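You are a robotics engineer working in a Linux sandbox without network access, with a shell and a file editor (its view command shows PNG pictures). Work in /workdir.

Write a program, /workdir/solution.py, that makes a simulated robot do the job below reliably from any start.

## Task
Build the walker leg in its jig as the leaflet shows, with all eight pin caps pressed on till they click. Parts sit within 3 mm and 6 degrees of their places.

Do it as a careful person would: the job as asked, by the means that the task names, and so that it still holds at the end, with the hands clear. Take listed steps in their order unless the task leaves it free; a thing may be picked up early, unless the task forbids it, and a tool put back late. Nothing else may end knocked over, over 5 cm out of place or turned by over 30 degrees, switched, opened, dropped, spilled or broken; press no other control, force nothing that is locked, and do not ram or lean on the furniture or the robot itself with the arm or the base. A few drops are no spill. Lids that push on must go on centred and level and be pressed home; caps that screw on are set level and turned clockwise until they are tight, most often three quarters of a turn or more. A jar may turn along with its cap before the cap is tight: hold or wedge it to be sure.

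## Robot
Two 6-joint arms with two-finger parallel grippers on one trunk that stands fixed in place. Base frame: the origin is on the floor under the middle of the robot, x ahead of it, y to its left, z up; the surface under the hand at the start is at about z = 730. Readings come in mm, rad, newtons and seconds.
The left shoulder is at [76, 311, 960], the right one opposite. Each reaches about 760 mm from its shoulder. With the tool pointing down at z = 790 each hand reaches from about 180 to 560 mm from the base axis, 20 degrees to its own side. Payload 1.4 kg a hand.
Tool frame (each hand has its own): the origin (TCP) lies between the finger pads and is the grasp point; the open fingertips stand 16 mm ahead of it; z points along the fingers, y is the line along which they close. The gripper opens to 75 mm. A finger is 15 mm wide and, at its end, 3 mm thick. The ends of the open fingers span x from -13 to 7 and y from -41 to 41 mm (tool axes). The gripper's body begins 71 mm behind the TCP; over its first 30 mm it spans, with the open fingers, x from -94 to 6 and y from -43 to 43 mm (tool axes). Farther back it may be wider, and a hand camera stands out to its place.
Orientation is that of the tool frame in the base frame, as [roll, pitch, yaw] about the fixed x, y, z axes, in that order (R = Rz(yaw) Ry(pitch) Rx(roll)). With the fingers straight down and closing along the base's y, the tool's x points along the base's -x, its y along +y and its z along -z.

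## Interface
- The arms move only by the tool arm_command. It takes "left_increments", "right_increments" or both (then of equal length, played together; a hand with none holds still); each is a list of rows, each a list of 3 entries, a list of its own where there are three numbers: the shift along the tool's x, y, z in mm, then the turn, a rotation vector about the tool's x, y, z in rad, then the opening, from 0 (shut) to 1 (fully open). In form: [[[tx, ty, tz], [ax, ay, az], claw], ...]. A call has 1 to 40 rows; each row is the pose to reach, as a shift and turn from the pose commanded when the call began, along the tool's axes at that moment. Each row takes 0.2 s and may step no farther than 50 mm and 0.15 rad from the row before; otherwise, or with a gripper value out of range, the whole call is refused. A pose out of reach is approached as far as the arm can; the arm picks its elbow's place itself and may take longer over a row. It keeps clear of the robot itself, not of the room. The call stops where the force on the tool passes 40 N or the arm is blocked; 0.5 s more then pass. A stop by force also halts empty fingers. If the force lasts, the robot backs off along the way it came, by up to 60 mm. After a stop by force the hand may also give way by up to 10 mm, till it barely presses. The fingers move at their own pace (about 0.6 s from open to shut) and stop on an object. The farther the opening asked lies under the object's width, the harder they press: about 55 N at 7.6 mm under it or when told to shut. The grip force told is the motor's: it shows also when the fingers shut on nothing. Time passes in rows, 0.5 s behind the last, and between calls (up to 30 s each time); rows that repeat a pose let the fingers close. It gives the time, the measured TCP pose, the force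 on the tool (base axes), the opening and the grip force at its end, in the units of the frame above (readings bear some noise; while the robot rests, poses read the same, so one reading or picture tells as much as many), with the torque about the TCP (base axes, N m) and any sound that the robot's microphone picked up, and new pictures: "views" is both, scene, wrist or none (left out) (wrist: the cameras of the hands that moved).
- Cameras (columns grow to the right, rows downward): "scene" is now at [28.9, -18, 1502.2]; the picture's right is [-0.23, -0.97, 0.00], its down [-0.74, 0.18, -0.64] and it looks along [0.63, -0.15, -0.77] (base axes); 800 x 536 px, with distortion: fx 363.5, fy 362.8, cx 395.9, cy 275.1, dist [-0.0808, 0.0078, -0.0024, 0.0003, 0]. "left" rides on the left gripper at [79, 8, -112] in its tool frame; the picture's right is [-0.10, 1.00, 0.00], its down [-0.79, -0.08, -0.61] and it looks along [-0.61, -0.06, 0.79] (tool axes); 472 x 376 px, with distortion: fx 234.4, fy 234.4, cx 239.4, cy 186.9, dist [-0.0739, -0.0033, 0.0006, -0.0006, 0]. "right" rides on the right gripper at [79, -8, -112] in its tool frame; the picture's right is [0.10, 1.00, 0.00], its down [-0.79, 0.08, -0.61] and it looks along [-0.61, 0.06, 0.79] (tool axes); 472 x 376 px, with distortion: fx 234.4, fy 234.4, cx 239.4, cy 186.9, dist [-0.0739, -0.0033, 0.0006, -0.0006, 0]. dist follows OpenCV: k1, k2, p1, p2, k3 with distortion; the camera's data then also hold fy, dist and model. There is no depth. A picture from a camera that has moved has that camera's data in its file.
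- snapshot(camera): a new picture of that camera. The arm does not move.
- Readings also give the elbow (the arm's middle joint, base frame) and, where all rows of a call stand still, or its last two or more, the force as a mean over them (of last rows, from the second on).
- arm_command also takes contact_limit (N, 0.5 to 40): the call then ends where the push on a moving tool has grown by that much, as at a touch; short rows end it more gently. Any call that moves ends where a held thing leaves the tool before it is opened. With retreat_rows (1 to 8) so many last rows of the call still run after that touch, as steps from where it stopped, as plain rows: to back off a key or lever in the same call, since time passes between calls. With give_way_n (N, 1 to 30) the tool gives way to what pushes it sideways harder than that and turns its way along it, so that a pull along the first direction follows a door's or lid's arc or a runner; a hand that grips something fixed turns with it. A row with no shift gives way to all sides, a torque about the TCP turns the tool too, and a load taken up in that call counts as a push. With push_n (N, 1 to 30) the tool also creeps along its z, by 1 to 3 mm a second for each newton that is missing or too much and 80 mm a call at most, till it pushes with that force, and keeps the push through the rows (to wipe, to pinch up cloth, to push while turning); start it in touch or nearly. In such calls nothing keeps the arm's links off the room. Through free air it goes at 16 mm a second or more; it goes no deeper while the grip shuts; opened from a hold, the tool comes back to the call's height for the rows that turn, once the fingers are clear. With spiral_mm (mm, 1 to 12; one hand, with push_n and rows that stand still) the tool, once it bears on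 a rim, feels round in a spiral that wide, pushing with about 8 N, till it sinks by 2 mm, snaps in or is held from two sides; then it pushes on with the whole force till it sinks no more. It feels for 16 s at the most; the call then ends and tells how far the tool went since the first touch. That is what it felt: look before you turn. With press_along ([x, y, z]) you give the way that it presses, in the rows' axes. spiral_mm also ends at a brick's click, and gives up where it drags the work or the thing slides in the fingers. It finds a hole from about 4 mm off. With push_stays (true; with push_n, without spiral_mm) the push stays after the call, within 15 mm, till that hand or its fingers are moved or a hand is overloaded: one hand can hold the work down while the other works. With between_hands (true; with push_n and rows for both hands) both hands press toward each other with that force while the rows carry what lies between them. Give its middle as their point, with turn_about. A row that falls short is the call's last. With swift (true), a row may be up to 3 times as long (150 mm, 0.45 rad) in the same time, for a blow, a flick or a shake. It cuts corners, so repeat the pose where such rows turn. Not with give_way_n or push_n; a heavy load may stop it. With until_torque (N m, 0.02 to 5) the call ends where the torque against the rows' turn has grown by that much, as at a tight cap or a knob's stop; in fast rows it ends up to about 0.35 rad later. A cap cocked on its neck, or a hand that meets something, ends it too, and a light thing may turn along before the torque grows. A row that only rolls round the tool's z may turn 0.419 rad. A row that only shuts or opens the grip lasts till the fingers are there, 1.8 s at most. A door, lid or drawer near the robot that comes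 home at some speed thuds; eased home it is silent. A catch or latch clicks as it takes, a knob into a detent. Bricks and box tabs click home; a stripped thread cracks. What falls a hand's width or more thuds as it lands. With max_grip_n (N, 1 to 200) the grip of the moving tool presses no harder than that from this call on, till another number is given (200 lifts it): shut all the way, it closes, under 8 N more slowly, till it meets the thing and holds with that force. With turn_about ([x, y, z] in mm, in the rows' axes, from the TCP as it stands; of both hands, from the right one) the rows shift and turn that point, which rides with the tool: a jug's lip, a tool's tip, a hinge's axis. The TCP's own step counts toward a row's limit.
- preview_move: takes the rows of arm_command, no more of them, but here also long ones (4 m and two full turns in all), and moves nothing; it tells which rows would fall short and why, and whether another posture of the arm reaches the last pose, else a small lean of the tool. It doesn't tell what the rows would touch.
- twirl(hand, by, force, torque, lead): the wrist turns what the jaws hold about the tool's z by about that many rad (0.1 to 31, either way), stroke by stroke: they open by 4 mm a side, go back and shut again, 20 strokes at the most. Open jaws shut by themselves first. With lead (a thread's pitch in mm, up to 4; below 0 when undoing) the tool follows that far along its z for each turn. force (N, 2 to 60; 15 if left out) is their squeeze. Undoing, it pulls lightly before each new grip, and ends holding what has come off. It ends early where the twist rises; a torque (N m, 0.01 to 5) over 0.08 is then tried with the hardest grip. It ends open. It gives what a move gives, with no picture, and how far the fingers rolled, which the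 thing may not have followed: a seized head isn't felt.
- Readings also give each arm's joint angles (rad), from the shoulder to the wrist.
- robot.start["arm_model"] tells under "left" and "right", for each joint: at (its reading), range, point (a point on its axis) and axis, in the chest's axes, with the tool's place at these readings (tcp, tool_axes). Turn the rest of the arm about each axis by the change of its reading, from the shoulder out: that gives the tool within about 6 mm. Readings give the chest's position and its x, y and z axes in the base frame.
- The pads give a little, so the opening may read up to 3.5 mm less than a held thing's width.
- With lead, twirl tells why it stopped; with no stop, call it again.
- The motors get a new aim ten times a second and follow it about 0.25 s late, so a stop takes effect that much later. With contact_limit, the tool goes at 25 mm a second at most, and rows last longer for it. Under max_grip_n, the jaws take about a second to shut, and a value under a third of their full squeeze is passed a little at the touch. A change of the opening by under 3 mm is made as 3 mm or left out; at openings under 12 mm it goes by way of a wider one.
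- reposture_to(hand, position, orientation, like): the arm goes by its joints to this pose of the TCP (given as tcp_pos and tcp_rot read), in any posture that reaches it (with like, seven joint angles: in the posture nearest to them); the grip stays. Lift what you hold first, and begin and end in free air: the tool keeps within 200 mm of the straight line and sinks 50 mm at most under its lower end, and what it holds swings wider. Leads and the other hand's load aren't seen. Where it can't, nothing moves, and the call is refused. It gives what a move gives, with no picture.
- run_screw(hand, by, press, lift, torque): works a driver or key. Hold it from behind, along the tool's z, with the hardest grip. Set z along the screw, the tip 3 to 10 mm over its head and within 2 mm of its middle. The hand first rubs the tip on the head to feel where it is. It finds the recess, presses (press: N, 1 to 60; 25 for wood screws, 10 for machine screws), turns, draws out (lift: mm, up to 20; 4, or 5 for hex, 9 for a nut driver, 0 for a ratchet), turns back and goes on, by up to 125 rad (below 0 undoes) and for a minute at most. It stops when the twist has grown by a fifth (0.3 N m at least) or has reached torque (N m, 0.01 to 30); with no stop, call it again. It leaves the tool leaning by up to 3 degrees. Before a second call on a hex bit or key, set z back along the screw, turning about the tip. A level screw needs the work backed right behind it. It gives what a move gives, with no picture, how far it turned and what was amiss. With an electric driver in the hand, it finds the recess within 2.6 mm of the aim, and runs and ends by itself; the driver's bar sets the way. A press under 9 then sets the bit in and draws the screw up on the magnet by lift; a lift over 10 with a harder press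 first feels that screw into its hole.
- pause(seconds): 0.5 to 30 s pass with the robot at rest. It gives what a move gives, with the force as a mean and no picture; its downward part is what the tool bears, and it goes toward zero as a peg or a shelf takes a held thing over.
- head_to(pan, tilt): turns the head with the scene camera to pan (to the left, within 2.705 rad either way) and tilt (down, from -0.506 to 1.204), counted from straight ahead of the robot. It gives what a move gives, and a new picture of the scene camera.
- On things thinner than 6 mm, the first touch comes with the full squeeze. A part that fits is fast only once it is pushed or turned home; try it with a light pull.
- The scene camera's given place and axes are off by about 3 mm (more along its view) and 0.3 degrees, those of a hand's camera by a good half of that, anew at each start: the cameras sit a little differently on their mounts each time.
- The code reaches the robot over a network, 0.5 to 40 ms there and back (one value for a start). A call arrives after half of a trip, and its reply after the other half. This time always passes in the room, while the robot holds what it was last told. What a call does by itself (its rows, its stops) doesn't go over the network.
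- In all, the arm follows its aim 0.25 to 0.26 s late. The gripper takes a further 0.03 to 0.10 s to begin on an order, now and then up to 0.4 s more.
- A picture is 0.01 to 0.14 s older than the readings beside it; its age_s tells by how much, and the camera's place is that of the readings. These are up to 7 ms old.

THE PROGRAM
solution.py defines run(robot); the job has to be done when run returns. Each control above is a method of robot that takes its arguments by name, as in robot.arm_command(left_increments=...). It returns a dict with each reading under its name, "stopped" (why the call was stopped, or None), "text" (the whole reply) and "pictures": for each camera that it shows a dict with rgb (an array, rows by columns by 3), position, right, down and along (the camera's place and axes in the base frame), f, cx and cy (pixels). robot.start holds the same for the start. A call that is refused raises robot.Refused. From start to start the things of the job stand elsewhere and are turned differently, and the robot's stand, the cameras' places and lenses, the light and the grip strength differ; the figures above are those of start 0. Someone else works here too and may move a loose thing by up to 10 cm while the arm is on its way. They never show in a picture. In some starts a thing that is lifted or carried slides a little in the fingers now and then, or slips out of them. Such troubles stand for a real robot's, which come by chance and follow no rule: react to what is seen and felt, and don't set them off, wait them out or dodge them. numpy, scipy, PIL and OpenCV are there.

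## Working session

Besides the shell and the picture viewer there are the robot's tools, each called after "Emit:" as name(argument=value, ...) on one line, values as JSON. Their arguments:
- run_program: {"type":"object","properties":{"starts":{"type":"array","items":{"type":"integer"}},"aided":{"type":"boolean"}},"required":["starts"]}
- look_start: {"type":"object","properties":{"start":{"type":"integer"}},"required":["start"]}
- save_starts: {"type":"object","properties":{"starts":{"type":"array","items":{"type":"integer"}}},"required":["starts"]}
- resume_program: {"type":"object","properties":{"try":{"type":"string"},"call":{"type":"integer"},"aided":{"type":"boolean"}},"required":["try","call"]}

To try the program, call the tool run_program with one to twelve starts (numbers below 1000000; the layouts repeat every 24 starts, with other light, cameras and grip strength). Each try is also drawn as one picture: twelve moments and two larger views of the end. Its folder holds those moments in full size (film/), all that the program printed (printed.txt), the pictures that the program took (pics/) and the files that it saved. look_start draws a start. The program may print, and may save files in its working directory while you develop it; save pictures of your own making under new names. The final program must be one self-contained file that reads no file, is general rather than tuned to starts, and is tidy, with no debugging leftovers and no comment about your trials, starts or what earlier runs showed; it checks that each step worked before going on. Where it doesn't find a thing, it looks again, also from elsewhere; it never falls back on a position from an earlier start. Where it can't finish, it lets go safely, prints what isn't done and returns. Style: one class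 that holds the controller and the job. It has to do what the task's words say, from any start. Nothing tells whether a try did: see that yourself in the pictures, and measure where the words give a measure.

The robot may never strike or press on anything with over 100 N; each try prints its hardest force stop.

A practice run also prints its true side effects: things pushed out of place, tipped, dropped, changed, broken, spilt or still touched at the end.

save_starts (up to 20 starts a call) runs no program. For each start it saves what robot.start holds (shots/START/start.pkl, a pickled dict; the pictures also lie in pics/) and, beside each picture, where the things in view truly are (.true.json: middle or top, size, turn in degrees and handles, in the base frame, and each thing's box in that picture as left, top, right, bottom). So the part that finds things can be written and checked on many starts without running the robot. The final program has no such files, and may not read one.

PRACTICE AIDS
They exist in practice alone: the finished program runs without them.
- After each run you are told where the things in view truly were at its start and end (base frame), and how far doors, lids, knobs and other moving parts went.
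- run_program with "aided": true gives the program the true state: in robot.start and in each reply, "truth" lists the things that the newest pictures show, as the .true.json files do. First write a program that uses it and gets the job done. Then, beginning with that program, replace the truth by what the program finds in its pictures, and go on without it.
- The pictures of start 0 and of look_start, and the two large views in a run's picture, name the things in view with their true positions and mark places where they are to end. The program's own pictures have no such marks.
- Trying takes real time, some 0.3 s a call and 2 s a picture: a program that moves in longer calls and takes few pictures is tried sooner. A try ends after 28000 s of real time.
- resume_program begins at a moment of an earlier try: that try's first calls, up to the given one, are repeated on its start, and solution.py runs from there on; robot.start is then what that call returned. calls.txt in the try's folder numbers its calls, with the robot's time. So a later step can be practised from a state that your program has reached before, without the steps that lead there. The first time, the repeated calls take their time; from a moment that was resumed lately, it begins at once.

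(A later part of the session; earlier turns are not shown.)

```bash
cd /workdir && cat src/70_seeing.py; cat dev/vw.py
```

```text
    # ------------------------------------------------------------ seeing the jig

    def look(self, arm):
        """A picture from a hand's camera, with the camera's true pose."""
        reply = self.robot.snapshot(camera=arm.name)
        self.heard += str(reply.get('heard') or '')
        view = make_view(reply['pictures'][arm.name], self.gains[arm.name])
        view.T = self.camera(arm)
        mask_hand(view, self.tool(arm), arm.width, 2 if arm.held else 4)
        return view

    @property
    def built(self):
        """The jig and the parts in it, each a (shape, pose in the jig's frame)."""
        parts = [(SHAPES[seat.name], seat.place) for seat in self.seats if seat.place is not None]
        return [(SHAPES['jig'], np.eye(4))] + parts

    def standing(self):
        """The jig and the parts in it, each a (shape, pose in the base frame)."""
        return [(body, self.jig @ T) for body, T in self.built]

    def screens(self, thing):
        """What may hide a loose part."""
        return self.standing() + [(SHAPES['board'], self.board)] * int(thing.T[2, 3] < BOARD - 2.5)

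    def survey(self):
        """Parks the arms and finds the board, the jig and leads to the loose parts with the head camera."""
        for arm in self.arms:
            self.park(arm)
        for pan, tilt in ((0.0, 1.05), (0.25, 0.95), (-0.25, 1.15)):
            view = make_view(self.robot.head_to(pan=pan, tilt=tilt)['pictures']['scene'], self.gains['scene'])
            board = find_board(view)
            jig = None if board is None else find_jig(view, board, self.built)
            if jig is not None:
                break
        else:
            raise Setback('the jig was not found')
        if self.jig is None:
            self.jig, self.board, self.rough_board = jig, board, board
        elif norm(gap(self.jig, jig) * [1, 1, 1, 150, 150, 150]) > 8:
            self.log('JIG MOVED', gap(self.jig, jig))
            self.jig, self.jig_doubt = jig, np.array([25, 25, 4e-4])
        self.note_bare(view)
        cells = window(board, board[:2, 3], BOARD_SIZE / 2 + 130)
        self.leads = find_leads(view, cells, board, self.standing(), self.wanted())
        self.leads = [lead for lead in self.leads if not self.explained(lead, self.loose)]
        self.log('survey ' + ' '.join('%s%s%.2f' % (lead.name, lead.xy.round(), lead.score) for lead in self.leads if lead.score > 0.3))

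    def learn(self, arm, miss, noise):
        """Corrects the arm's errors and the jig's pose by a measurement, miss(errors, jig), if it is likely enough."""
        def jig(state):
            return nudged(self.jig, np.r_[state[30:32], 0, 0, 0, state[32]])

        state = before = np.r_[arm.error, 0, 0, 0]
        doubt = np.diag(np.r_[np.zeros(30), self.jig_doubt])
        doubt[:30, :30] = arm.doubt
        for _ in range(3):
            r, *others = (miss(s[:30], jig(s)) for s in (state, *(state + 1e-5 * np.eye(33))))
            J = (np.array(others) - r).T / 1e-5
            S = J @ doubt @ J.T + noise
            gain = doubt @ J.T @ np.linalg.inv(S)
            r = r + J @ (before - state)
            state = before - gain @ r
        self.chi = r @ np.linalg.solve(S, r)  # DEBUG
        if r @ np.linalg.solve(S, r) > 16 + 4 * len(r):
            return False
        doubt -= gain @ S @ gain.T
        arm.error, arm.doubt, self.jig, self.jig_doubt = state[:30], doubt[:30, :30], jig(state), np.diag(doubt)[30:]
        return True

    def sight_jig(self, arm, view, search=False):
        """Finds the jig in a hand camera's picture; learns the arm's errors from it, and how the jig has shifted."""
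        others = [(arm.held.kind.body, self.carried(arm))] if arm.held else []
        if search:
            starts = [slide(view, self.built, self.jig @ pose(R=about(2, a)), 40)[0]
                      for a in np.radians([-6, -3, 0, 3, 6])]
            found = best_fit(fit(view, self.built, T, belief(15, 0.1), (9, 9) + COARSE, others)
                             for T in starts + [self.jig])
        else:
            found = fit(view, self.built, self.jig, belief(3, 0.015), (5, 4) + FINE, others)
        view.matched = found.score if found.count >= 40 else 1.0
        view.jig = 'jig %.2f n%d' % (found.score, found.count)  # DEBUG
        if found.score < 0.3 or found.count < 40:
            return False
        seen = inv(view.T) @ found.T
        noise = 1.5 * np.linalg.inv(found.info)
        learnt = self.learn(arm, lambda error, jig: gap(jig, self.camera(arm, error) @ seen), noise)
        view.jig += ' chi%.0f' % self.chi  # DEBUG
        view.T = self.camera(arm)
        return learnt

    def regain_jig(self, arm):
        """Looks for the jig where it may have been pushed to: from above it, and then with the head."""
        for _ in range(2):
            self.jig_doubt = self.jig_doubt + [100, 100, 2e-3]
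            T, cost = self.vantages(arm, apply(self.jig, [(0, 0, 15)])[0], 280)
            self.travel(arm, T[cost.argmin()])
            view = self.look(arm)
            if self.sight_jig(arm, view, search=True):
                self.log('regained ' + view.jig)
                return
            self.survey()
        raise Setback('the jig is lost')

    def vantages(self, arm, target, far):
        """Tool poses, with costs, from which the hand's camera has a point in clear view from so far or farther."""
        *turns, extra = grid(HEADINGS, np.linspace(-0.4, 0.8, 7), (-0.4, -0.2, 0, 0.2, 0.4), (0, 45, 100)).T
        R = tool_turn(*turns)
        T = pose(target - R @ arm.mount[:3, 3] - (far + extra)[:, None] * (R @ SIGHT), R)
        cost = posture_cost(arm.side, arm.error, T, 0, 0.3) + ((np.arccos(-R[:, 2] @ SIGHT) - 0.45) / 0.35) ** 2
        cost += np.maximum(40 - trunk_gap(T), 0) / 10 + extra / 25 + 5 * trunk_hides((T @ arm.mount)[:, :3, 3], target)
        return T, np.where(np.min(hand_room(self.relief(floor=BOARD + 20), T, OPEN), 0) > 22, cost, np.inf)

    def use(self, arm):
        """Makes an arm the one that works: the other goes out of the way, and its own errors are learnt."""
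        if self.busy not in (None, arm):
            self.park(self.busy)
        self.busy = arm
        if not arm.calibrated:
            self.calibrate(arm)

    def calibrate(self, arm):
        """Looks at the jig from far, then in postures that differ as much as may be."""
        centre, arm.claw, sightings = apply(self.jig, [(0, 0, 15)])[0], 1.0, 0
        T, cost = self.vantages(arm, centre, 310)
        poses = [T[cost.argmin()]]
        T, cost = self.vantages(arm, centre, 235)
        T = T[cost < cost.min() + 2.2]
        q = joints_for(arm.side, T, arm.error, TYPICAL_LOAD) * [1, 1, 1, 1, 1.3, 0.45]
        chosen = [norm(q - q.mean(0)).argmin()]
        for _ in range(6):
            chosen.append(norm(q[:, None] - q[chosen]).min(1).argmax())
        for T in poses + [T[i] for i in chosen[:1] + sorted(chosen[1:], key=lambda i: q[i, 5])]:
            self.travel(arm, T)
            view = self.look(arm)
            sightings += self.sight_jig(arm, view, search=True)
            self.note_bare(view)
            self.log('cal %s %d %s' % (arm.name, sightings, view.jig))
        arm.calibrated = sightings > 3
        if not arm.calibrated:
            arm.error, arm.doubt = ERROR_MEAN.copy(), np.diag(ERROR_SPREAD ** 2)
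            self.survey()
            raise Setback('the jig was not seen')

    def check_grip(self, arm, view, first=False):
        """Finds how the part sits in the fingers, and whether it has slid since the first look."""
        held, axes = arm.held, self.tool(arm)[:3, :3]
        body, T, cap = [(held.kind.body, np.eye(4))], view.T @ held.anchor, held.kind.name == 'cap' and held.firm
        if first or not cap:
            prior = belief((1, 2, 1), (0.01, 0.02, 0.02), axes)
        else:
            prior = belief((0.3, 0.3, 0.6), 0.01, T[:3, :3])
        found = fit(view, body, T, prior, (5, 4) * first + FINE, self.standing(), self.carried(arm))
        if found.score < 0.85 * held.score:
            if held.firm:
                turns, spread = np.outer((-0.15, 0.15), Y), (0.02, 0.2, 0.02)
            else:  # the part may have swung square to the fingers, or any other way
                face = max(np.vstack([T[:3, :3].T, -T[:3, :3].T]) @ axes, key=lambda normal: normal[1])
                turns, spread = np.vstack([np.cross(face, Y), 0.3 * np.eye(3), -0.3 * np.eye(3)]), 0.2
            prior = belief((0.4, 0.4, 4), 0.01, T[:3, :3]) if cap else belief((5, 2, 4), spread, axes)
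            pad = self.tool(arm) @ pose(PAD)
            starts = [shifted(T, d * Z) for d in (0, -4, 3)]
            if not cap:
                starts += [pad @ pose(R=rot(turn)) @ inv(pad) @ T for turn in turns]
                starts += [shifted(T, d * axes[:, 0]) for d in (-5, 5)]
            slid = best_fit(fit(view, body, T, prior, COARSE[2 * cap:], self.standing(), start) for start in starts)
            self.log('  slid? %.2f -> %.2f' % (found.score, slid.score), gap(self.grip(arm), inv(self.tool(arm)) @ slid.T))
            if slid.score > found.score + 0.1:
                found, first = slid, True
        view.grip = found.score  # DEBUG
        held.seen = inv(view.T) @ found.T
        if first:
            held.anchor, held.score = held.seen, max(found.score, 0.65)
        return found.score

    # ------------------------------------------------------------ finding parts

    def wanted(self):
        return [name for name in self.kinds if self.open_seats(name)]

    def note_bare(self, view):
        """Notes where a picture shows the board to be empty; the dark walls of parts take on its green."""
        tint, shown, _ = from_above(view, CELLS, BOARD)
        dark = cv2.morphologyEx(tint[..., 0], cv2.MORPH_BLACKHAT, disc(9)) > 0.4
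        self.bare[shown] = cv2.blur(np.float32(greenness(tint) * ~dark), (3, 3))[shown] > 0.4

    def expect(self, kind, T):
        """Notes a loose part that is known to have been left in a pose."""
        self.loose.append(Record(kind=kind, name=kind.name, T=T, xy=apply(T, [kind.centre])[0, :2],
                                 merit=0.9, fresh=False, looks=0, evidence=0.15))

    def suspect(self, kind, T):
        """Notes that a part has strayed, and may lie any way up near a pose."""
        self.leads.append(Record(name=kind.name, xy=apply(T, [kind.centre])[0, :2], score=URGENT))
        self.upset.add(kind.name)

    def explained(self, lead, things):
        """Whether a lead points to one of the things."""
        return any(thing.name == lead.name and norm(thing.xy - lead.xy) < 10 + 0.3 * thing.kind.radius
                   for thing in things)

    def look_at(self, xy, far, unlike=()):
        """A picture of a place on the table from close by, unlike earlier views; None if no hand gets there."""
        options = []
        for arm in self.arms:
            T, cost = self.vantages(arm, np.r_[xy, BOARD + 5], far)
            cost += 0.4 * np.abs(joints_for(arm.side, T, arm.error, TYPICAL_LOAD) - arm.q).max(1) * (arm is self.busy)
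            cost += 1.5 * (arm is not self.busy) - arm.side * np.clip(xy[1] / 60, -2, 2)
            for view in unlike:
                cost += 4 * np.exp(-norm(T[:, :3, :3] @ SIGHT - unit(np.r_[xy, BOARD] - view.T[:3, 3])) ** 2 / 0.25)
            options.append((cost.min(), arm, T[cost.argmin()]))
        cost, arm, T = min(options, key=lambda option: option[0])
        if cost == np.inf:
            return None
        self.use(arm)
        arm.claw = 1.0
        self.travel(arm, T)
        view = self.look(arm)
        self.sight_jig(arm, view)
        return view

    def inspect(self, target, unlike, thorough):
        """Looks closely at a thing or a lead and takes stock there."""
        self.leads = [lead for lead in self.leads if lead is not target]
        view = self.look_at(target.xy, 205, unlike)
        if view is None:
            self.loose = [thing for thing in self.loose if thing is not target]
        else:
            self.take_stock(view, target, thorough)
        return view

    def examine(self, cap):
        """Settles from several sides how a cap lies that may have fallen over, for one view can deceive."""
        kind, views, fits = cap.kind, [], []
        level = apply(cap.T, kind.body.hull)[:, 2].min()
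        for _ in range(3):
            view = self.look_at(cap.xy, 175, views)
            if view is None:
                return
            guesses = [Record(kind=kind, name='cap', T=shifted(resting(kind.body, R), (*cap.xy, level)))
                       for R in CAP_ATTITUDES]
            views.append(view)
            fits.append([refind(view, guess, 4, self.screens(guess), 0.7) for guess in guesses])
            self.log('', None, view, None, 'cap')
        merits = np.array([[found.merit for found in row] for row in fits])
        k = (merits.mean(0) + 0.03 * (np.arange(len(CAP_ATTITUDES)) == 0)).argmax()
        cap.T = fits[merits[:, k].argmax()][k].T
        self.log('examine %d up %s lying %s holes %s' % (k, merits[:, 0].round(2), merits[:, 1 + merits.mean(0)[1:].argmax()].round(2), np.round([reversed_cap(view, row[k].T) for view, row in zip(views, fits)], 2)))
        if sum(reversed_cap(view, row[k].T) * row[k].merit for view, row in zip(views, fits)) > 0:
            cap.T = cap.T @ pose(12 * Z, about(0, np.pi))
        if cap.T[2, 2] < 0.9:
            self.upset.add('cap')

    def take_stock(self, view, target, thorough):
        """Makes out the parts about a target, if thorough also on the jig, and forgets those that are not there."""
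        standing = self.standing()
        prior = belief((5, 5, 1), (0.002, 0.002, 0.008))
        found = fit(view, [(SHAPES['board'], np.eye(4))], self.rough_board, prior, COARSE, standing)
        self.board = levelled(found.T, BOARD) if found.score > 0.3 else self.rough_board
        platforms = [(self.board, BOARD_SIZE, BOARD, TABLE), (self.jig, JIG_SIZE, BOARD + JIG_TOP, BOARD)]
        self.note_bare(view)

        def in_view(item):
            ring = np.c_[circle(*item.xy, 0.7 * self.kinds[item.name].radius + 6, 8), np.full(8, BOARD + 7)]
            return norm(item.xy - target.xy) < 110 and at(view.free, project(view, ring)).all()

        finds = [refind(view, thing, 4, self.screens(thing))
                 for thing in self.loose if in_view(thing) or thing is target]
        finds = [thing for thing in finds if thing.merit > CREDIBLE[thing.name] + 0.1]
        leads = find_leads(view, window(self.board, target.xy, 190), self.board, standing[thorough:], self.wanted())
        leads = [lead for lead in leads
                 if lead.score > 0.25 and norm(lead.xy - target.xy) < 110 and not self.explained(lead, finds)]
        if not any(lead.name == target.name and norm(lead.xy - target.xy) < 8 for lead in leads):
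            leads.append(target)
        for lead in leads:
            kind = self.kinds[lead.name]
            usual = lead.name in ('hip', 'knee', 'foot') and lead.name not in self.upset
            fits = identify(view, kind, lead.xy, kind.rests[:1] if usual else kind.rests, platforms, standing)[:1]
            sought = lead.name == target.name != 'cap' and lead.name in self.upset and lead is not target
            if sought and lead.score > 0.75 and fits and fits[0].merit < CREDIBLE[lead.name] + 0.15:
                fits.append(askew(view, kind, lead.xy, platforms, standing))
            finds += fits
        self.log('stock %s %s %s: ' % (target.name, target.xy.round(), view.jig) + ' '.join('%s%s%.2f/%d' % (t.name, t.xy.round(), t.merit, np.degrees(np.arccos(min(t.T[2, 2], 1)))) for t in finds if t.merit > 0.3))
        for thing in finds:
            thing.fresh = norm(thing.xy - target.xy) < 50
            earlier = [old for old in self.loose if old.name == thing.name and norm(old.xy - thing.xy) < 25]
            thing.looks = thing.fresh + max((old.looks for old in earlier), default=0)
            before = max((old.evidence for old in earlier if alike(old, thing)), default=0)
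            thing.evidence = thing.merit - CREDIBLE[thing.name] + before
        finds = [thing for thing in finds if thing.merit > CREDIBLE[thing.name]]
        finds += [thing for thing in self.loose if not in_view(thing) and thing is not target]
        self.loose = []
        for thing in sorted(finds, key=lambda thing: {'cap': 0.45, 'sole': 0.2}.get(thing.name, 0) - thing.merit):
            if not any(overlap(thing, other) for other in self.loose):
                self.loose.append(thing)
        self.leads = [lead for lead in self.leads if not self.explained(lead, self.loose)
                      and not (in_view(lead) and norm(lead.xy - target.xy) < 60)]
        self.log('', None, view, None, 'stock')

    def failures_at(self, xy):
        return sum(norm(T[:2, 3] - xy) < 40 for T in self.shunned)

    def promise(self, item):
        """How likely a thing or a lead is to yield the wanted part with little trouble."""
        if hasattr(item, 'merit'):
            worth = item.merit + 0.15 * item.fresh - 0.12 * item.looks * (item.evidence < CONVINCING)
        else:
            worth = 0.65 * item.score
        handy = 0.08 * np.tanh(self.busy.side * item.xy[1] / 80) if self.busy else 0
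        return worth - 0.1 * min(self.failures_at(item.xy), 4) + handy

    def find(self, name):
        """A loose part of a kind, just seen from close by.

        Looks at the places that are known, then searches with the head camera, then all over the board with the hands.
        """
        for thing in self.loose:
            thing.fresh = False
        for stage, least in (('known', 0.2), ('head', 0.0), ('sweep', -np.inf)):
            if stage == 'head':
                self.survey()
                self.upset.add(name)
            if stage == 'sweep':
                places = apply(self.board, grid(np.linspace(-360, 360, 7), (-150, 0, 150), [0]))
                places = np.vstack([apply(self.jig, grid((-100, 0, 100), [0], [0])), places])
                self.leads += [Record(name=name, xy=p[:2], score=0.2) for p in places]
            view = None
            for _ in range(70):
                candidates = [item for item in self.loose + self.leads if item.name == name]
                best = max(candidates, key=self.promise, default=None)
                fresh = getattr(best, 'fresh', False)
                if fresh and (best.evidence >= CONVINCING or best.looks > 5):
                    return best
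                if best is None or self.promise(best) < least:
                    break
                view = self.inspect(best, [view] if fresh and view else [], stage == 'sweep')
        self.patience -= 4
        for seat in self.seats:  # the part may be in a seat where it was not made out
            seat.unsure = seat.place is None and seat.aimed is not None
        raise Setback('no %s was found' % name)
exec(open('/workdir/dev/lib.py').read())
def load_run(d):
    L,V=pickle.load(open(f'/workdir/runs/{d}/log.pkl','rb')); return L,V
def view_of(L,V,i):
    n,k,r=L[i]; c,p=list(r['pictures'].items())[0]; v=make_view(dict(p,rgb=cv2.imdecode(p['rgb'],1))); v.bodies=[]
    if i in V: v.T=V[i]['T']; v.free=np.unpackbits(V[i]['free'])[:v.free.size].reshape(v.free.shape)>0; v.bodies=[(SHAPES[k],T) for k,T in V[i]['bodies']]; v.names=[k for k,T in V[i]['bodies']]
    return v
if __name__=='__main__':
    a=sys.argv[1:]; opt={k:v for k,v in (x.split('=') for x in a if '=' in x)}; a=[x for x in a if '=' not in x]; ims=[]; sc=int(opt.get('sc',1)); cols=int(opt.get('cols',3))
    for x in a:
        if not x.isdigit(): L,V=load_run(x); continue
        i=int(x)
        while not L[i][2].get('pictures'): i-=1
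        v=view_of(L,V,i); im=overlay(v,v.bodies if opt.get('o','1')=='1' else [],sc=sc)
        if 'crop' in opt: x0,y0,x1,y1=[int(t)*sc for t in opt['crop'].split(',')]; im=im[y0:y1,x0:x1].copy()
        cv2.putText(im,str(i),(4,16),0,.55,(0,255,255),2); ims.append(im)
    h,w=max(i.shape[0] for i in ims),max(i.shape[1] for i in ims); ims=[np.pad(i,((0,h-i.shape[0]),(0,w-i.shape[1]),(0,0))) for i in ims]
    cols=min(cols,len(ims)); ims+=[ims[0]*0]*(-len(ims)%cols); cv2.imwrite('/tmp/m.png',np.vstack([np.hstack(ims[i:i+cols]) for i in range(0,len(ims),cols)]))
```

```bash
cd /workdir && python3 dev/vw.py 050_start209114 25 28 30 050_start663589 23 27 29 sc=1 cols=3 && cp /tmp/m.png /tmp/m1.png && python3 dev/vw.py 050_start209114 28 30 050_start663589 27 29 sc=2 o=0 cols=2; cat src/30_vision.py
```

```text
# ---------------------------------------------------------------- fitting shapes to pictures

SIGHT = unit(np.array([-0.36, 0, 0.93]))  # a line of sight that passes the fingers, in the tool's axes
ROOM_CAST = np.array([0.004, 0.014, -0.018])  # by how much the room's red, green and blue differ from grey


def heightened(rgb):
    """The picture with more contrast between grey and green, for dark parts differ from the board in little else."""
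    green = cv2.GaussianBlur(np.float32(rgb) @ np.float32([-0.5, 1, -0.5]), (0, 0), 0.6)
    return rgb + np.clip(green, -6, 26)[..., None] * np.float32([-0.6, 1.2, -0.6])


def white_balance(rgb):
    """The gains that take away a camera's colour cast, from a wide view of the room, which is mostly grey."""
    logs = np.log(np.float32(rgb).reshape(-1, 3) + 8)
    return np.exp(ROOM_CAST - np.median(logs - logs.mean(1, keepdims=True), 0))


def balanced(rgb, gains):
    """The picture under these gains; a colour that was burnt out stays the brightest."""
    out = (rgb + 8.0) * gains - 8
    return np.uint8(np.clip(out + ramp(rgb, 225.0, 250.0) * (out.max(2, keepdims=True) - out) + 0.5, 0, 255))


def make_view(picture, gains=1.0):
    """A picture with its camera's data; 'free' marks the pixels that may be used."""
    U, _, V = np.linalg.svd(np.c_[picture['right'], picture['down'], picture['along']])
    rgb = np.ascontiguousarray(balanced(picture['rgb'], gains))
    free = np.zeros(rgb.shape[:2], bool)
    free[3:-3, 3:-3] = True
    return Record(rgb=rgb, image=heightened(rgb), free=free, T=pose(picture['position'], U @ V), maps=None,
                  f=np.array([picture['f'], picture.get('fy', picture['f'])]),
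                  c=np.array([picture['cx'], picture['cy']]),
                  dist=np.array(picture.get('dist', np.zeros(5)), float))


def project(view, points):
    """The pixels at which points appear."""
    p = (points - view.T[:3, 3]) @ view.T[:3, :3]
    x, y = np.moveaxis(np.clip(p[..., :2] / np.maximum(p[..., 2:], 1e-3), -5, 5), -1, 0)
    r = np.minimum(x * x + y * y, 2.2)
    k1, k2, p1, p2, k3 = view.dist
    g = 1 + r * (k1 + r * (k2 + r * k3))
    return np.stack([x * g + 2 * p1 * x * y + p2 * (r + 2 * x * x),
                     y * g + p1 * (r + 2 * y * y) + 2 * p2 * x * y], -1) * view.f + view.c


def rays(view, pixels):
    """The directions in which pixels look."""
    K = np.array([[view.f[0], 0, view.c[0]], [0, view.f[1], view.c[1]], [0, 0, 1]])
    a = cv2.undistortPoints(np.asarray(pixels, float).reshape(-1, 1, 2), K, view.dist)[:, 0]
    return unit(np.c_[a, np.ones(len(a))]) @ view.T[:3, :3].T


def at(image, pixels):
    """The image's values at the nearest pixels."""
    u, v = np.moveaxis(np.round(pixels).astype(int), -1, 0)
    return image[np.clip(v, 0, image.shape[0] - 1), np.clip(u, 0, image.shape[1] - 1)]


def fill(image, polygon, value=1):
    cv2.fillPoly(image, [np.round(np.clip(polygon, -4000, 4000) * 16).astype(np.int32)], value, shift=4)


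def convex(points):
    return cv2.convexHull(np.asarray(points, np.float32))[:, 0]


def disc(radius):
    return cv2.getStructuringElement(cv2.MORPH_ELLIPSE, (2 * radius + 1, 2 * radius + 1))


def mask_hand(view, tool, width, margin):
    """Takes the fingers and the gripper's body out of a hand camera's free pixels."""
    mask = np.zeros(view.free.shape, np.uint8)
    for side in (0, 1):
        for (x0, z0), (x1, z1) in zip(FINGER[2:], FINGER[3:]):
            piece = fingers(width, np.array([(7, z0), (x0, z0), (x1, z1), (7, z1)])).reshape(2, -1, 3)[side]
            fill(mask, convex(project(view, apply(tool, piece))))
    fill(mask, convex(project(view, apply(tool, grid([-94, 7], [-66, 0, 66], [-66, -150])))))
    view.free &= cv2.dilate(mask, disc(margin)) == 0


def hidden(body, points, eye):
    """Which of the points the body hides from the eye (all in the body's frame)."""
    far = norm(eye - points)
    D = (eye - points) / far[:, None]
    rise = np.where(np.abs(D[:, 2]) < 1e-6, 1e-6, D[:, 2])
    out = np.zeros(len(points), bool)
    for A, B, bottom, top in body.walls:
        t0, t1 = (bottom + 0.05 - points[:, 2]) / rise, (top - 0.05 - points[:, 2]) / rise
        enter, leave = np.maximum(np.minimum(t0, t1), 0.6), np.minimum(np.maximum(t0, t1), far)
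        c = (A.min(0) + A.max(0)) / 2
        miss = np.abs(D[:, 0] * (c[1] - points[:, 1]) - D[:, 1] * (c[0] - points[:, 0]))
        k = np.flatnonzero((leave > enter) & (miss <= norm(A - c).max() * norm(D[:, :2])) & ~out)
        if not len(k):
            continue
        p, d = points[k, :2], D[k, :2]
        n = np.c_[-d[:, 1], d[:, 0]]
        a, b = (n @ ends.T - (n * p).sum(1)[:, None] for ends in (A, B))
        i, j = np.nonzero((a > 0) != (b > 0))
        crossing = A[j] + (B[j] - A[j]) * (a[i, j] / (a[i, j] - b[i, j]))[:, None]
        t = ((crossing - p[i]) * d[i]).sum(1) / (d[i] ** 2).sum(1)
        before = np.bincount(i, t < enter[k][i], len(k))
        within = np.bincount(i, (t >= enter[k][i]) & (t <= leave[k][i]), len(k))
        out[k] = (before % 2 == 1) | (within > 0)
    return out


def seen_edges(view, bodies, others=()):
    """The edge samples of the bodies, each a (shape, pose), that the camera sees past them and the others."""
    rows = []
    for body, T in bodies:
        to_eye = apply(inv(T), [view.T[:3, 3]]) - body.points
        left, right = (body.left * to_eye).sum(1) > 0, (body.right * to_eye).sum(1) > 0
        k = (left != right) | (left & right & body.sharp)
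        rows.append(np.c_[apply(T, body.points[k]), body.tangents[k] @ T[:3, :3].T, body.weights[k],
                          np.where(left[k], body.tones[k, 0], body.tones[k, 1])])
    edges = np.vstack(rows)
    edges = edges[((edges[:, :3] - view.T[:3, 3]) @ view.T[:3, 2] > 20) & at(view.free, project(view, edges[:, :3]))]
    for body, T in [*bodies, *others]:
        edges = edges[~hidden(body, apply(inv(T), edges[:, :3]), apply(inv(T), [view.T[:3, 3]])[0])]
    return edges


def trace(view, edges, motion):
    """Moved edge samples: their places, pixels, normals in the picture and weights."""
    points = apply(motion, edges[:, :3])
    pixels = project(view, points)
    t = project(view, points + 0.1 * edges[:, 3:6] @ motion[:3, :3].T) - pixels
    return points, pixels, unit(np.c_[-t[:, 1], t[:, 0]]), edges[:, 6] * np.minimum(1, 15 * norm(t))


def find_edges(view, pixels, normals, reach, tones):
    """Offset along the normal and strength of the likeliest edge near each pixel."""
    s = np.arange(-np.ceil(reach) - 2, np.ceil(reach) + 2.1, 0.5)
    line = (pixels[:, None] + s[:, None] * normals[:, None]).astype(np.float32)
    aside = np.c_[normals[:, 1], -normals[:, 0]].astype(np.float32)[:, None]
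    profile = sum(cv2.remap(view.image, line + a * aside, None, cv2.INTER_CUBIC, borderMode=cv2.BORDER_REPLICATE)
                  for a in (-1, 0, 1)) / 3
    slope = (profile[:, 3:] + profile[:, 2:-1] / 2 - profile[:, 1:-2] / 2 - profile[:, :-3]) / 1.75
    g, s = norm(slope), (s[3:] + s[:-3]) / 2
    peak = (g[:, 1:-1] >= g[:, :-2]) & (g[:, 1:-1] > g[:, 2:]) & (slope[:, 1:-1].sum(2) * tones[:, None] >= 0)
    score = peak * np.sqrt(np.maximum(g[:, 1:-1] - 3, 0)) * np.exp(-0.5 * (s[1:-1] / (0.7 * reach)) ** 2)
    i, j = np.arange(len(g)), score.argmax(1) + 1
    offset = s[j] + 0.25 * (g[i, j - 1] - g[i, j + 1]) / np.minimum(g[i, j - 1] - 2 * g[i, j] + g[i, j + 1], -1e-6)
    before, after = profile[i, j - 1].mean(1), profile[i, j + 4].mean(1)
    offset -= 0.35 * (before - after) / (before + after + 1)  # bright areas bleed into dark ones
    found = score[i, j - 1] > 0
    return offset * found, g[i, j] * found


def belief(shift, turn, axes=np.eye(3)):
    """Information on a nudge, from its spreads along and about the given axes."""
    A = np.kron(np.eye(2), axes)
    return A @ np.diag(np.r_[np.broadcast_to(shift, 3), np.broadcast_to(turn, 3)] ** -2.0) @ A.T


FINE, COARSE = (3, 2, 2, 1.5, 1.5), (8, 6, 5, 4, 3, 2, 2, 1.5, 1.5)


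def fit(view, bodies, T, prior, reaches=FINE, others=(), start=None):
    """Fits a rigid group of (shape, pose in the group) to the picture's edges, held to T by the prior.

    Gives the pose, the share of its edges that were found there, their number and the information won.
    """
    expected, T = T, T if start is None else start
    for i, reach in enumerate(reaches):
        if i % 3 == 0:
            edges, back = seen_edges(view, [(body, T @ inner) for body, inner in bodies], others), inv(T)
        if len(edges) < 8:
            return Record(T=T, score=0.0, all_round=0.0, count=0.0, info=prior)
        points, pixels, normals, weights = trace(view, edges, T @ back)
        offset, strength = find_edges(view, pixels, normals, reach, edges[:, 7])
        G = np.stack([((project(view, points + 0.1 * axis) - pixels) * normals).sum(1) * 10 for axis in (X, Y, Z)], 1)
        J = np.c_[G, np.cross(points - T[:3, 3], G)]
        trust, step, pull = weights * strength ** 2 / (strength ** 2 + 150), np.zeros(6), prior @ gap(T, expected)
        for _ in range(3):
            w = trust / (1 + ((offset - J @ step) / (0.25 * reach)) ** 2)
            info = J.T @ (J * w[:, None]) + prior
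            step = np.linalg.solve(info, J.T @ (w * offset) + pull)
        T = nudged(T, step)
    hits = trust * np.exp(-0.5 * ((offset - J @ step) / 0.6) ** 2)
    outward = normals * np.sign((normals * (pixels - pixels.mean(0))).sum(1))[:, None]
    side = np.round(np.arctan2(outward[:, 1], outward[:, 0]) * 3 / np.pi).astype(int) % 6
    evenly = 1 / (np.bincount(side, weights)[side] + 4)
    return Record(T=T, score=hits.sum() / weights.sum(), all_round=hits @ evenly / (weights @ evenly),
                  count=weights.sum(), info=info)


def best_fit(fits):
    return max(fits, key=lambda found: found.score)


def slide(view, bodies, T, reach):
    """The pose, swung about the camera, whose edges best meet the picture's within so many pixels; and how well."""
    if view.maps is None:
        smooth = cv2.GaussianBlur(view.image, (0, 0), 0.8)
        gx, gy = cv2.Sobel(smooth, -1, 1, 0) / 8, cv2.Sobel(smooth, -1, 0, 1) / 8
        g = [norm(gx * np.cos(a) + gy * np.sin(a)) for a in np.arange(8) * np.pi / 8]
        g = [np.maximum(g[i] - g[i - 4], 0) ** 2 for i in range(8)]
        maps = [cv2.GaussianBlur(np.float32(e / (e + 60) * view.free), (0, 0), 1.0) for e in g]
        view.maps = np.pad(maps, ((0, 0), (60, 60), (60, 60)))
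    edges = seen_edges(view, [(body, T @ inner) for body, inner in bodies])
    if len(edges) < 8:
        return T, 0.0
    _, pixels, normals, weights = trace(view, edges, np.eye(4))
    bins = np.round(np.arctan2(normals[:, 1], normals[:, 0]) * 8 / np.pi).astype(int) % 8
    votes = sum(w * view.maps[b, v - reach:v + reach + 1, u - reach:u + reach + 1]
                for b, (u, v), w in zip(bins, pixels.round().astype(int) + 60, weights))
    middle = np.average(pixels, 0, weights)
    a, b = rays(view, [middle, middle + np.unravel_index(votes.argmax(), votes.shape)[::-1] - reach])
    eye = view.T[:3, 3]
    return pose(eye, rot(np.cross(a, b))) @ pose(-eye) @ T, votes.max() / weights.sum()
```

View /tmp/m.png

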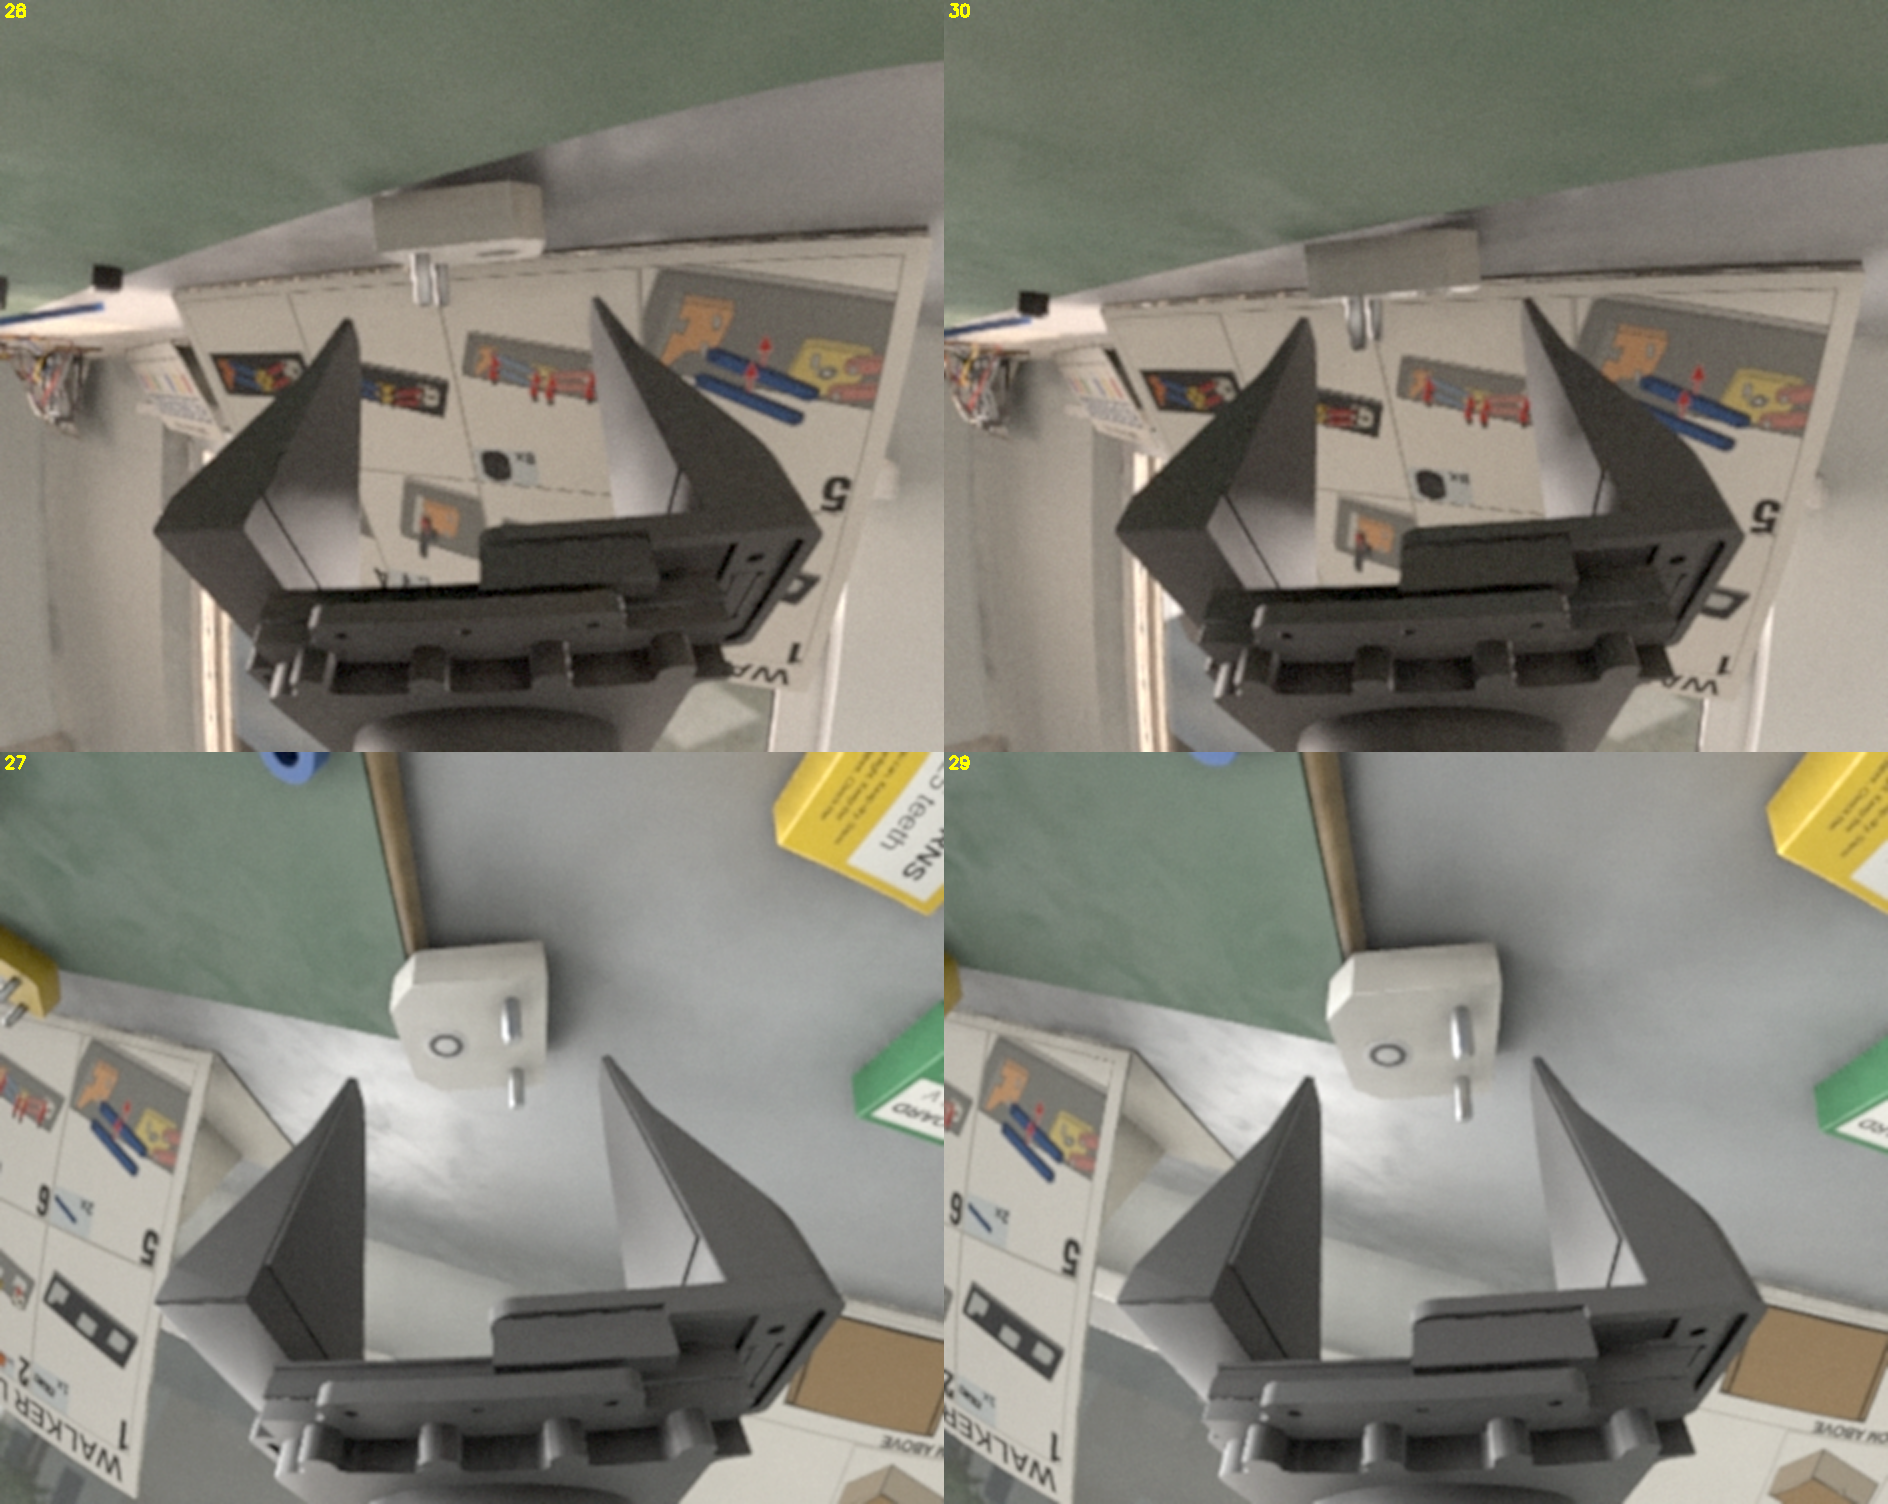

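```bash
cd /workdir && grep -n "CREDIBLE\b" src/*.py | head -3; grep -n "def refind" -A22 src/45_survey.py; grep -n "def rate\|def merit\|def appraise" -A28 src/45_survey.py | head -60; python3 - <<'E'
import glob,re
rows=[]
for f in sorted(glob.glob('/workdir/runs/0[345]*/dbg.txt')):
    L=open(f).read().split('\n')
    for i,l in enumerate(L):
        m=re.match(r'(\d+) SETBACK the (\w+) is not where',l)
        if m and 'refind' in L[i-1] and '209114' not in f:
            pk=[x for x in L[:i] if ' PICK ' in x or 'SHOVE' in x][-1]
            nx=[x for x in L[i:] if ' PICK ' in x or 'SHOVE' in x][:1]
            print(f.split('/')[3], L[i-1].split('refind')[1][:28], '|', ' '.join(pk.split()[1:7])[:32], '->', ' '.join(nx[0].split()[1:7])[:32] if nx else '')
E
```

```text
src/45_survey.py:8:CREDIBLE = {'hip': 0.52, 'knee': 0.52, 'foot': 0.5, 'sole': 0.36, 'thigh': 0.38, 'shin': 0.38, 'cap': 0.38}
src/45_survey.py:326:    if best and kind.name != 'cap' and 0.2 < best.merit < CREDIBLE[kind.name] + 0.25:
src/70_seeing.py:270:        finds = [thing for thing in finds if thing.merit > CREDIBLE[thing.name] + 0.1]
242:def refind(view, thing, spread, others, least_colour=0.0):
243-    """Fits a part that was seen before and may seem to lie off by about so many mm."""
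244-    kind, cap = thing.kind, thing.name == 'cap'
245-    prior = belief((spread, spread, 1 if cap else 1.6), (0.012, 0.012, 0.02 * spread))
246-    swung = slide(view, [(kind.body, np.eye(4))], thing.T, int(3 * spread))[0]
247-    starts = thing.T, in_line(view, thing.T, kind.centre, apply(swung, [kind.centre])[0])
248-    return max((appraise(view, kind, T, prior, (), others, least_colour) for T in starts), key=lambda f: f.merit)
249-
250-
251-CAP_ATTITUDES = [np.eye(3)] + [about(2, yaw) @ about(1, np.pi / 2) for yaw in np.arange(12) * np.pi / 12]
252-
253-
254-def reversed_cap(view, T):
255-    """How much the end that the camera faces, with a dark hole or without, speaks for a cap being upside down."""
256-    facing = T[:3, 2] @ unit(view.T[:3, 3] - T[:3, 3])
257-    rings = [np.c_[circle(0, 0, r), np.full(24, 12.0 * (facing > 0))] for r in (1.5, 4.8)]
258-    middle, rim = (tints(at(view.rgb, project(view, apply(T, ring))))[:, 0].mean() for ring in rings)
259-    return (rim - middle - 0.08 - 0.1 * abs(T[2, 2])) * np.sign(facing) * (abs(facing) > 0.45)
260-
261-
262-def overlap(a, b):
263-    """Whether two finds claim the same place."""
264-    return any(cv2.pointPolygonTest(convex(apply(one.T, one.kind.body.hull)[:, :2]), tuple(other.xy), True) > -3
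234:def appraise(view, kind, T, prior, platforms, others, least_colour=0.0):
235-    """Fits a part near a pose; the fit's merit tells how well edges, colours and support agree."""
236-    found = fit(view, [(kind.body, np.eye(4))], T, prior, (4, 3) + FINE, others)
237-    merit = (found.score + found.all_round) / 2 * max(colour_match(view, kind, found.T), least_colour)
238-    merit -= 0.03 * max(misfit(kind, found.T, platforms) - 1.5, 0)
239-    return Record(kind=kind, name=kind.name, T=found.T, xy=apply(found.T, [kind.centre])[0, :2], merit=merit)
240-
241-
242-def refind(view, thing, spread, others, least_colour=0.0):
243-    """Fits a part that was seen before and may seem to lie off by about so many mm."""
244-    kind, cap = thing.kind, thing.name == 'cap'
245-    prior = belief((spread, spread, 1 if cap else 1.6), (0.012, 0.012, 0.02 * spread))
246-    swung = slide(view, [(kind.body, np.eye(4))], thing.T, int(3 * spread))[0]
247-    starts = thing.T, in_line(view, thing.T, kind.centre, apply(swung, [kind.centre])[0])
248-    return max((appraise(view, kind, T, prior, (), others, least_colour) for T in starts), key=lambda f: f.merit)
249-
250-
251-CAP_ATTITUDES = [np.eye(3)] + [about(2, yaw) @ about(1, np.pi / 2) for yaw in np.arange(12) * np.pi / 12]
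252-
253-
254-def reversed_cap(view, T):
255-    """How much the end that the camera faces, with a dark hole or without, speaks for a cap being upside down."""
256-    facing = T[:3, 2] @ unit(view.T[:3, 3] - T[:3, 3])
257-    rings = [np.c_[circle(0, 0, r), np.full(24, 12.0 * (facing > 0))] for r in (1.5, 4.8)]
258-    middle, rim = (tints(at(view.rgb, project(view, apply(T, ring))))[:, 0].mean() for ring in rings)
259-    return (rim - middle - 0.08 - 0.1 * abs(T[2, 2])) * np.sign(facing) * (abs(facing) > 0.45)
260-
261-
262-def overlap(a, b):
030_start981  0.20 [-2.0 -1.6 -1.1|-0.16  | PICK shin [651. -83.] right cost -> 
034_start80  0.11 [2.0 1.9 -0.0|0.01 -0. | PICK cap [225. -88.] right cost -> PICK cap [ 231. -143.] right
034_start90  0.09 [7.7 -0.2 0.1|-0.01 -0 | PICK cap [ 617. -284.] right -> PICK cap [ 333. -366.] right
034_start91  0.01 [11.2 -7.1 0.0|0.00 0. | PICK cap [ 571. -277.] right -> PICK cap [ 592. -217.] right
043_start109  0.40 [0.3 -0.2 0.0|-0.15 0. | PICK hip [623. 382.] left cost -> PICK hip [623. 383.] left cost
043_start109  0.40 [0.2 0.5 0.7|0.02 0.31 | PICK hip [623. 383.] left cost -> PICK hip [623. 383.] left cost
043_start110  0.05 [-0.6 -0.7 -0.0|0.01 - | PICK thigh [446. 202.] left cost -> PICK thigh [549. 320.] left cost
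043_start5065  0.10 [-1.2 5.7 2.4|0.11 -0. | PICK knee [595. 281.] left cost -> PICK knee [562. 286.] left cost
044_start434294  0.08 [-19.8 -1.8 -0.2|-0.01 | PICK thigh [441. 201.] left cost -> PICK thigh [545. 322.] left cost
044_start802701  0.04 [-10.3 -14.8 0.3|-0.08 | PICK thigh [480. 227.] left cost -> PICK thigh [418. 342.] left cost
044_start866025  0.00 [1.4 -12.7 -0.0|0.00 0 | PICK cap [ 522. -375.] right -> PICK cap [ 492. -113.] right
044_start918273  0.20 [-1.7 1.0 0.4|0.01 -0. | PICK sole [ 598. -228.] right -> PICK sole [ 620. -145.] right
050_start663589  0.41 [-0.8 -0.2 -0.1|-0.17  | PICK hip [616. 382.] left cost -> PICK hip [617. 382.] left cost
050_start663589  0.41 [-0.3 0.5 0.2|-0.12 0. | PICK hip [617. 382.] left cost -> PICK hip [617. 382.] left cost
050_start663589  0.40 [0.1 0.4 -0.0|-0.14 0. | PICK hip [617. 382.] left cost -> SHOVE hip [616. 382.] by [-44.
050_start667195  0.24 [-4.8 -9.0 -0.0|0.08 0 | PICK cap [342. -51.] right cost -> PICK cap [ 315. -399.] right
050_start828110  0.14 [-8.4 2.8 -0.1|-0.01 - | PICK shin [607. -50.] right cost -> PICK shin [639. 13.] left cost
```

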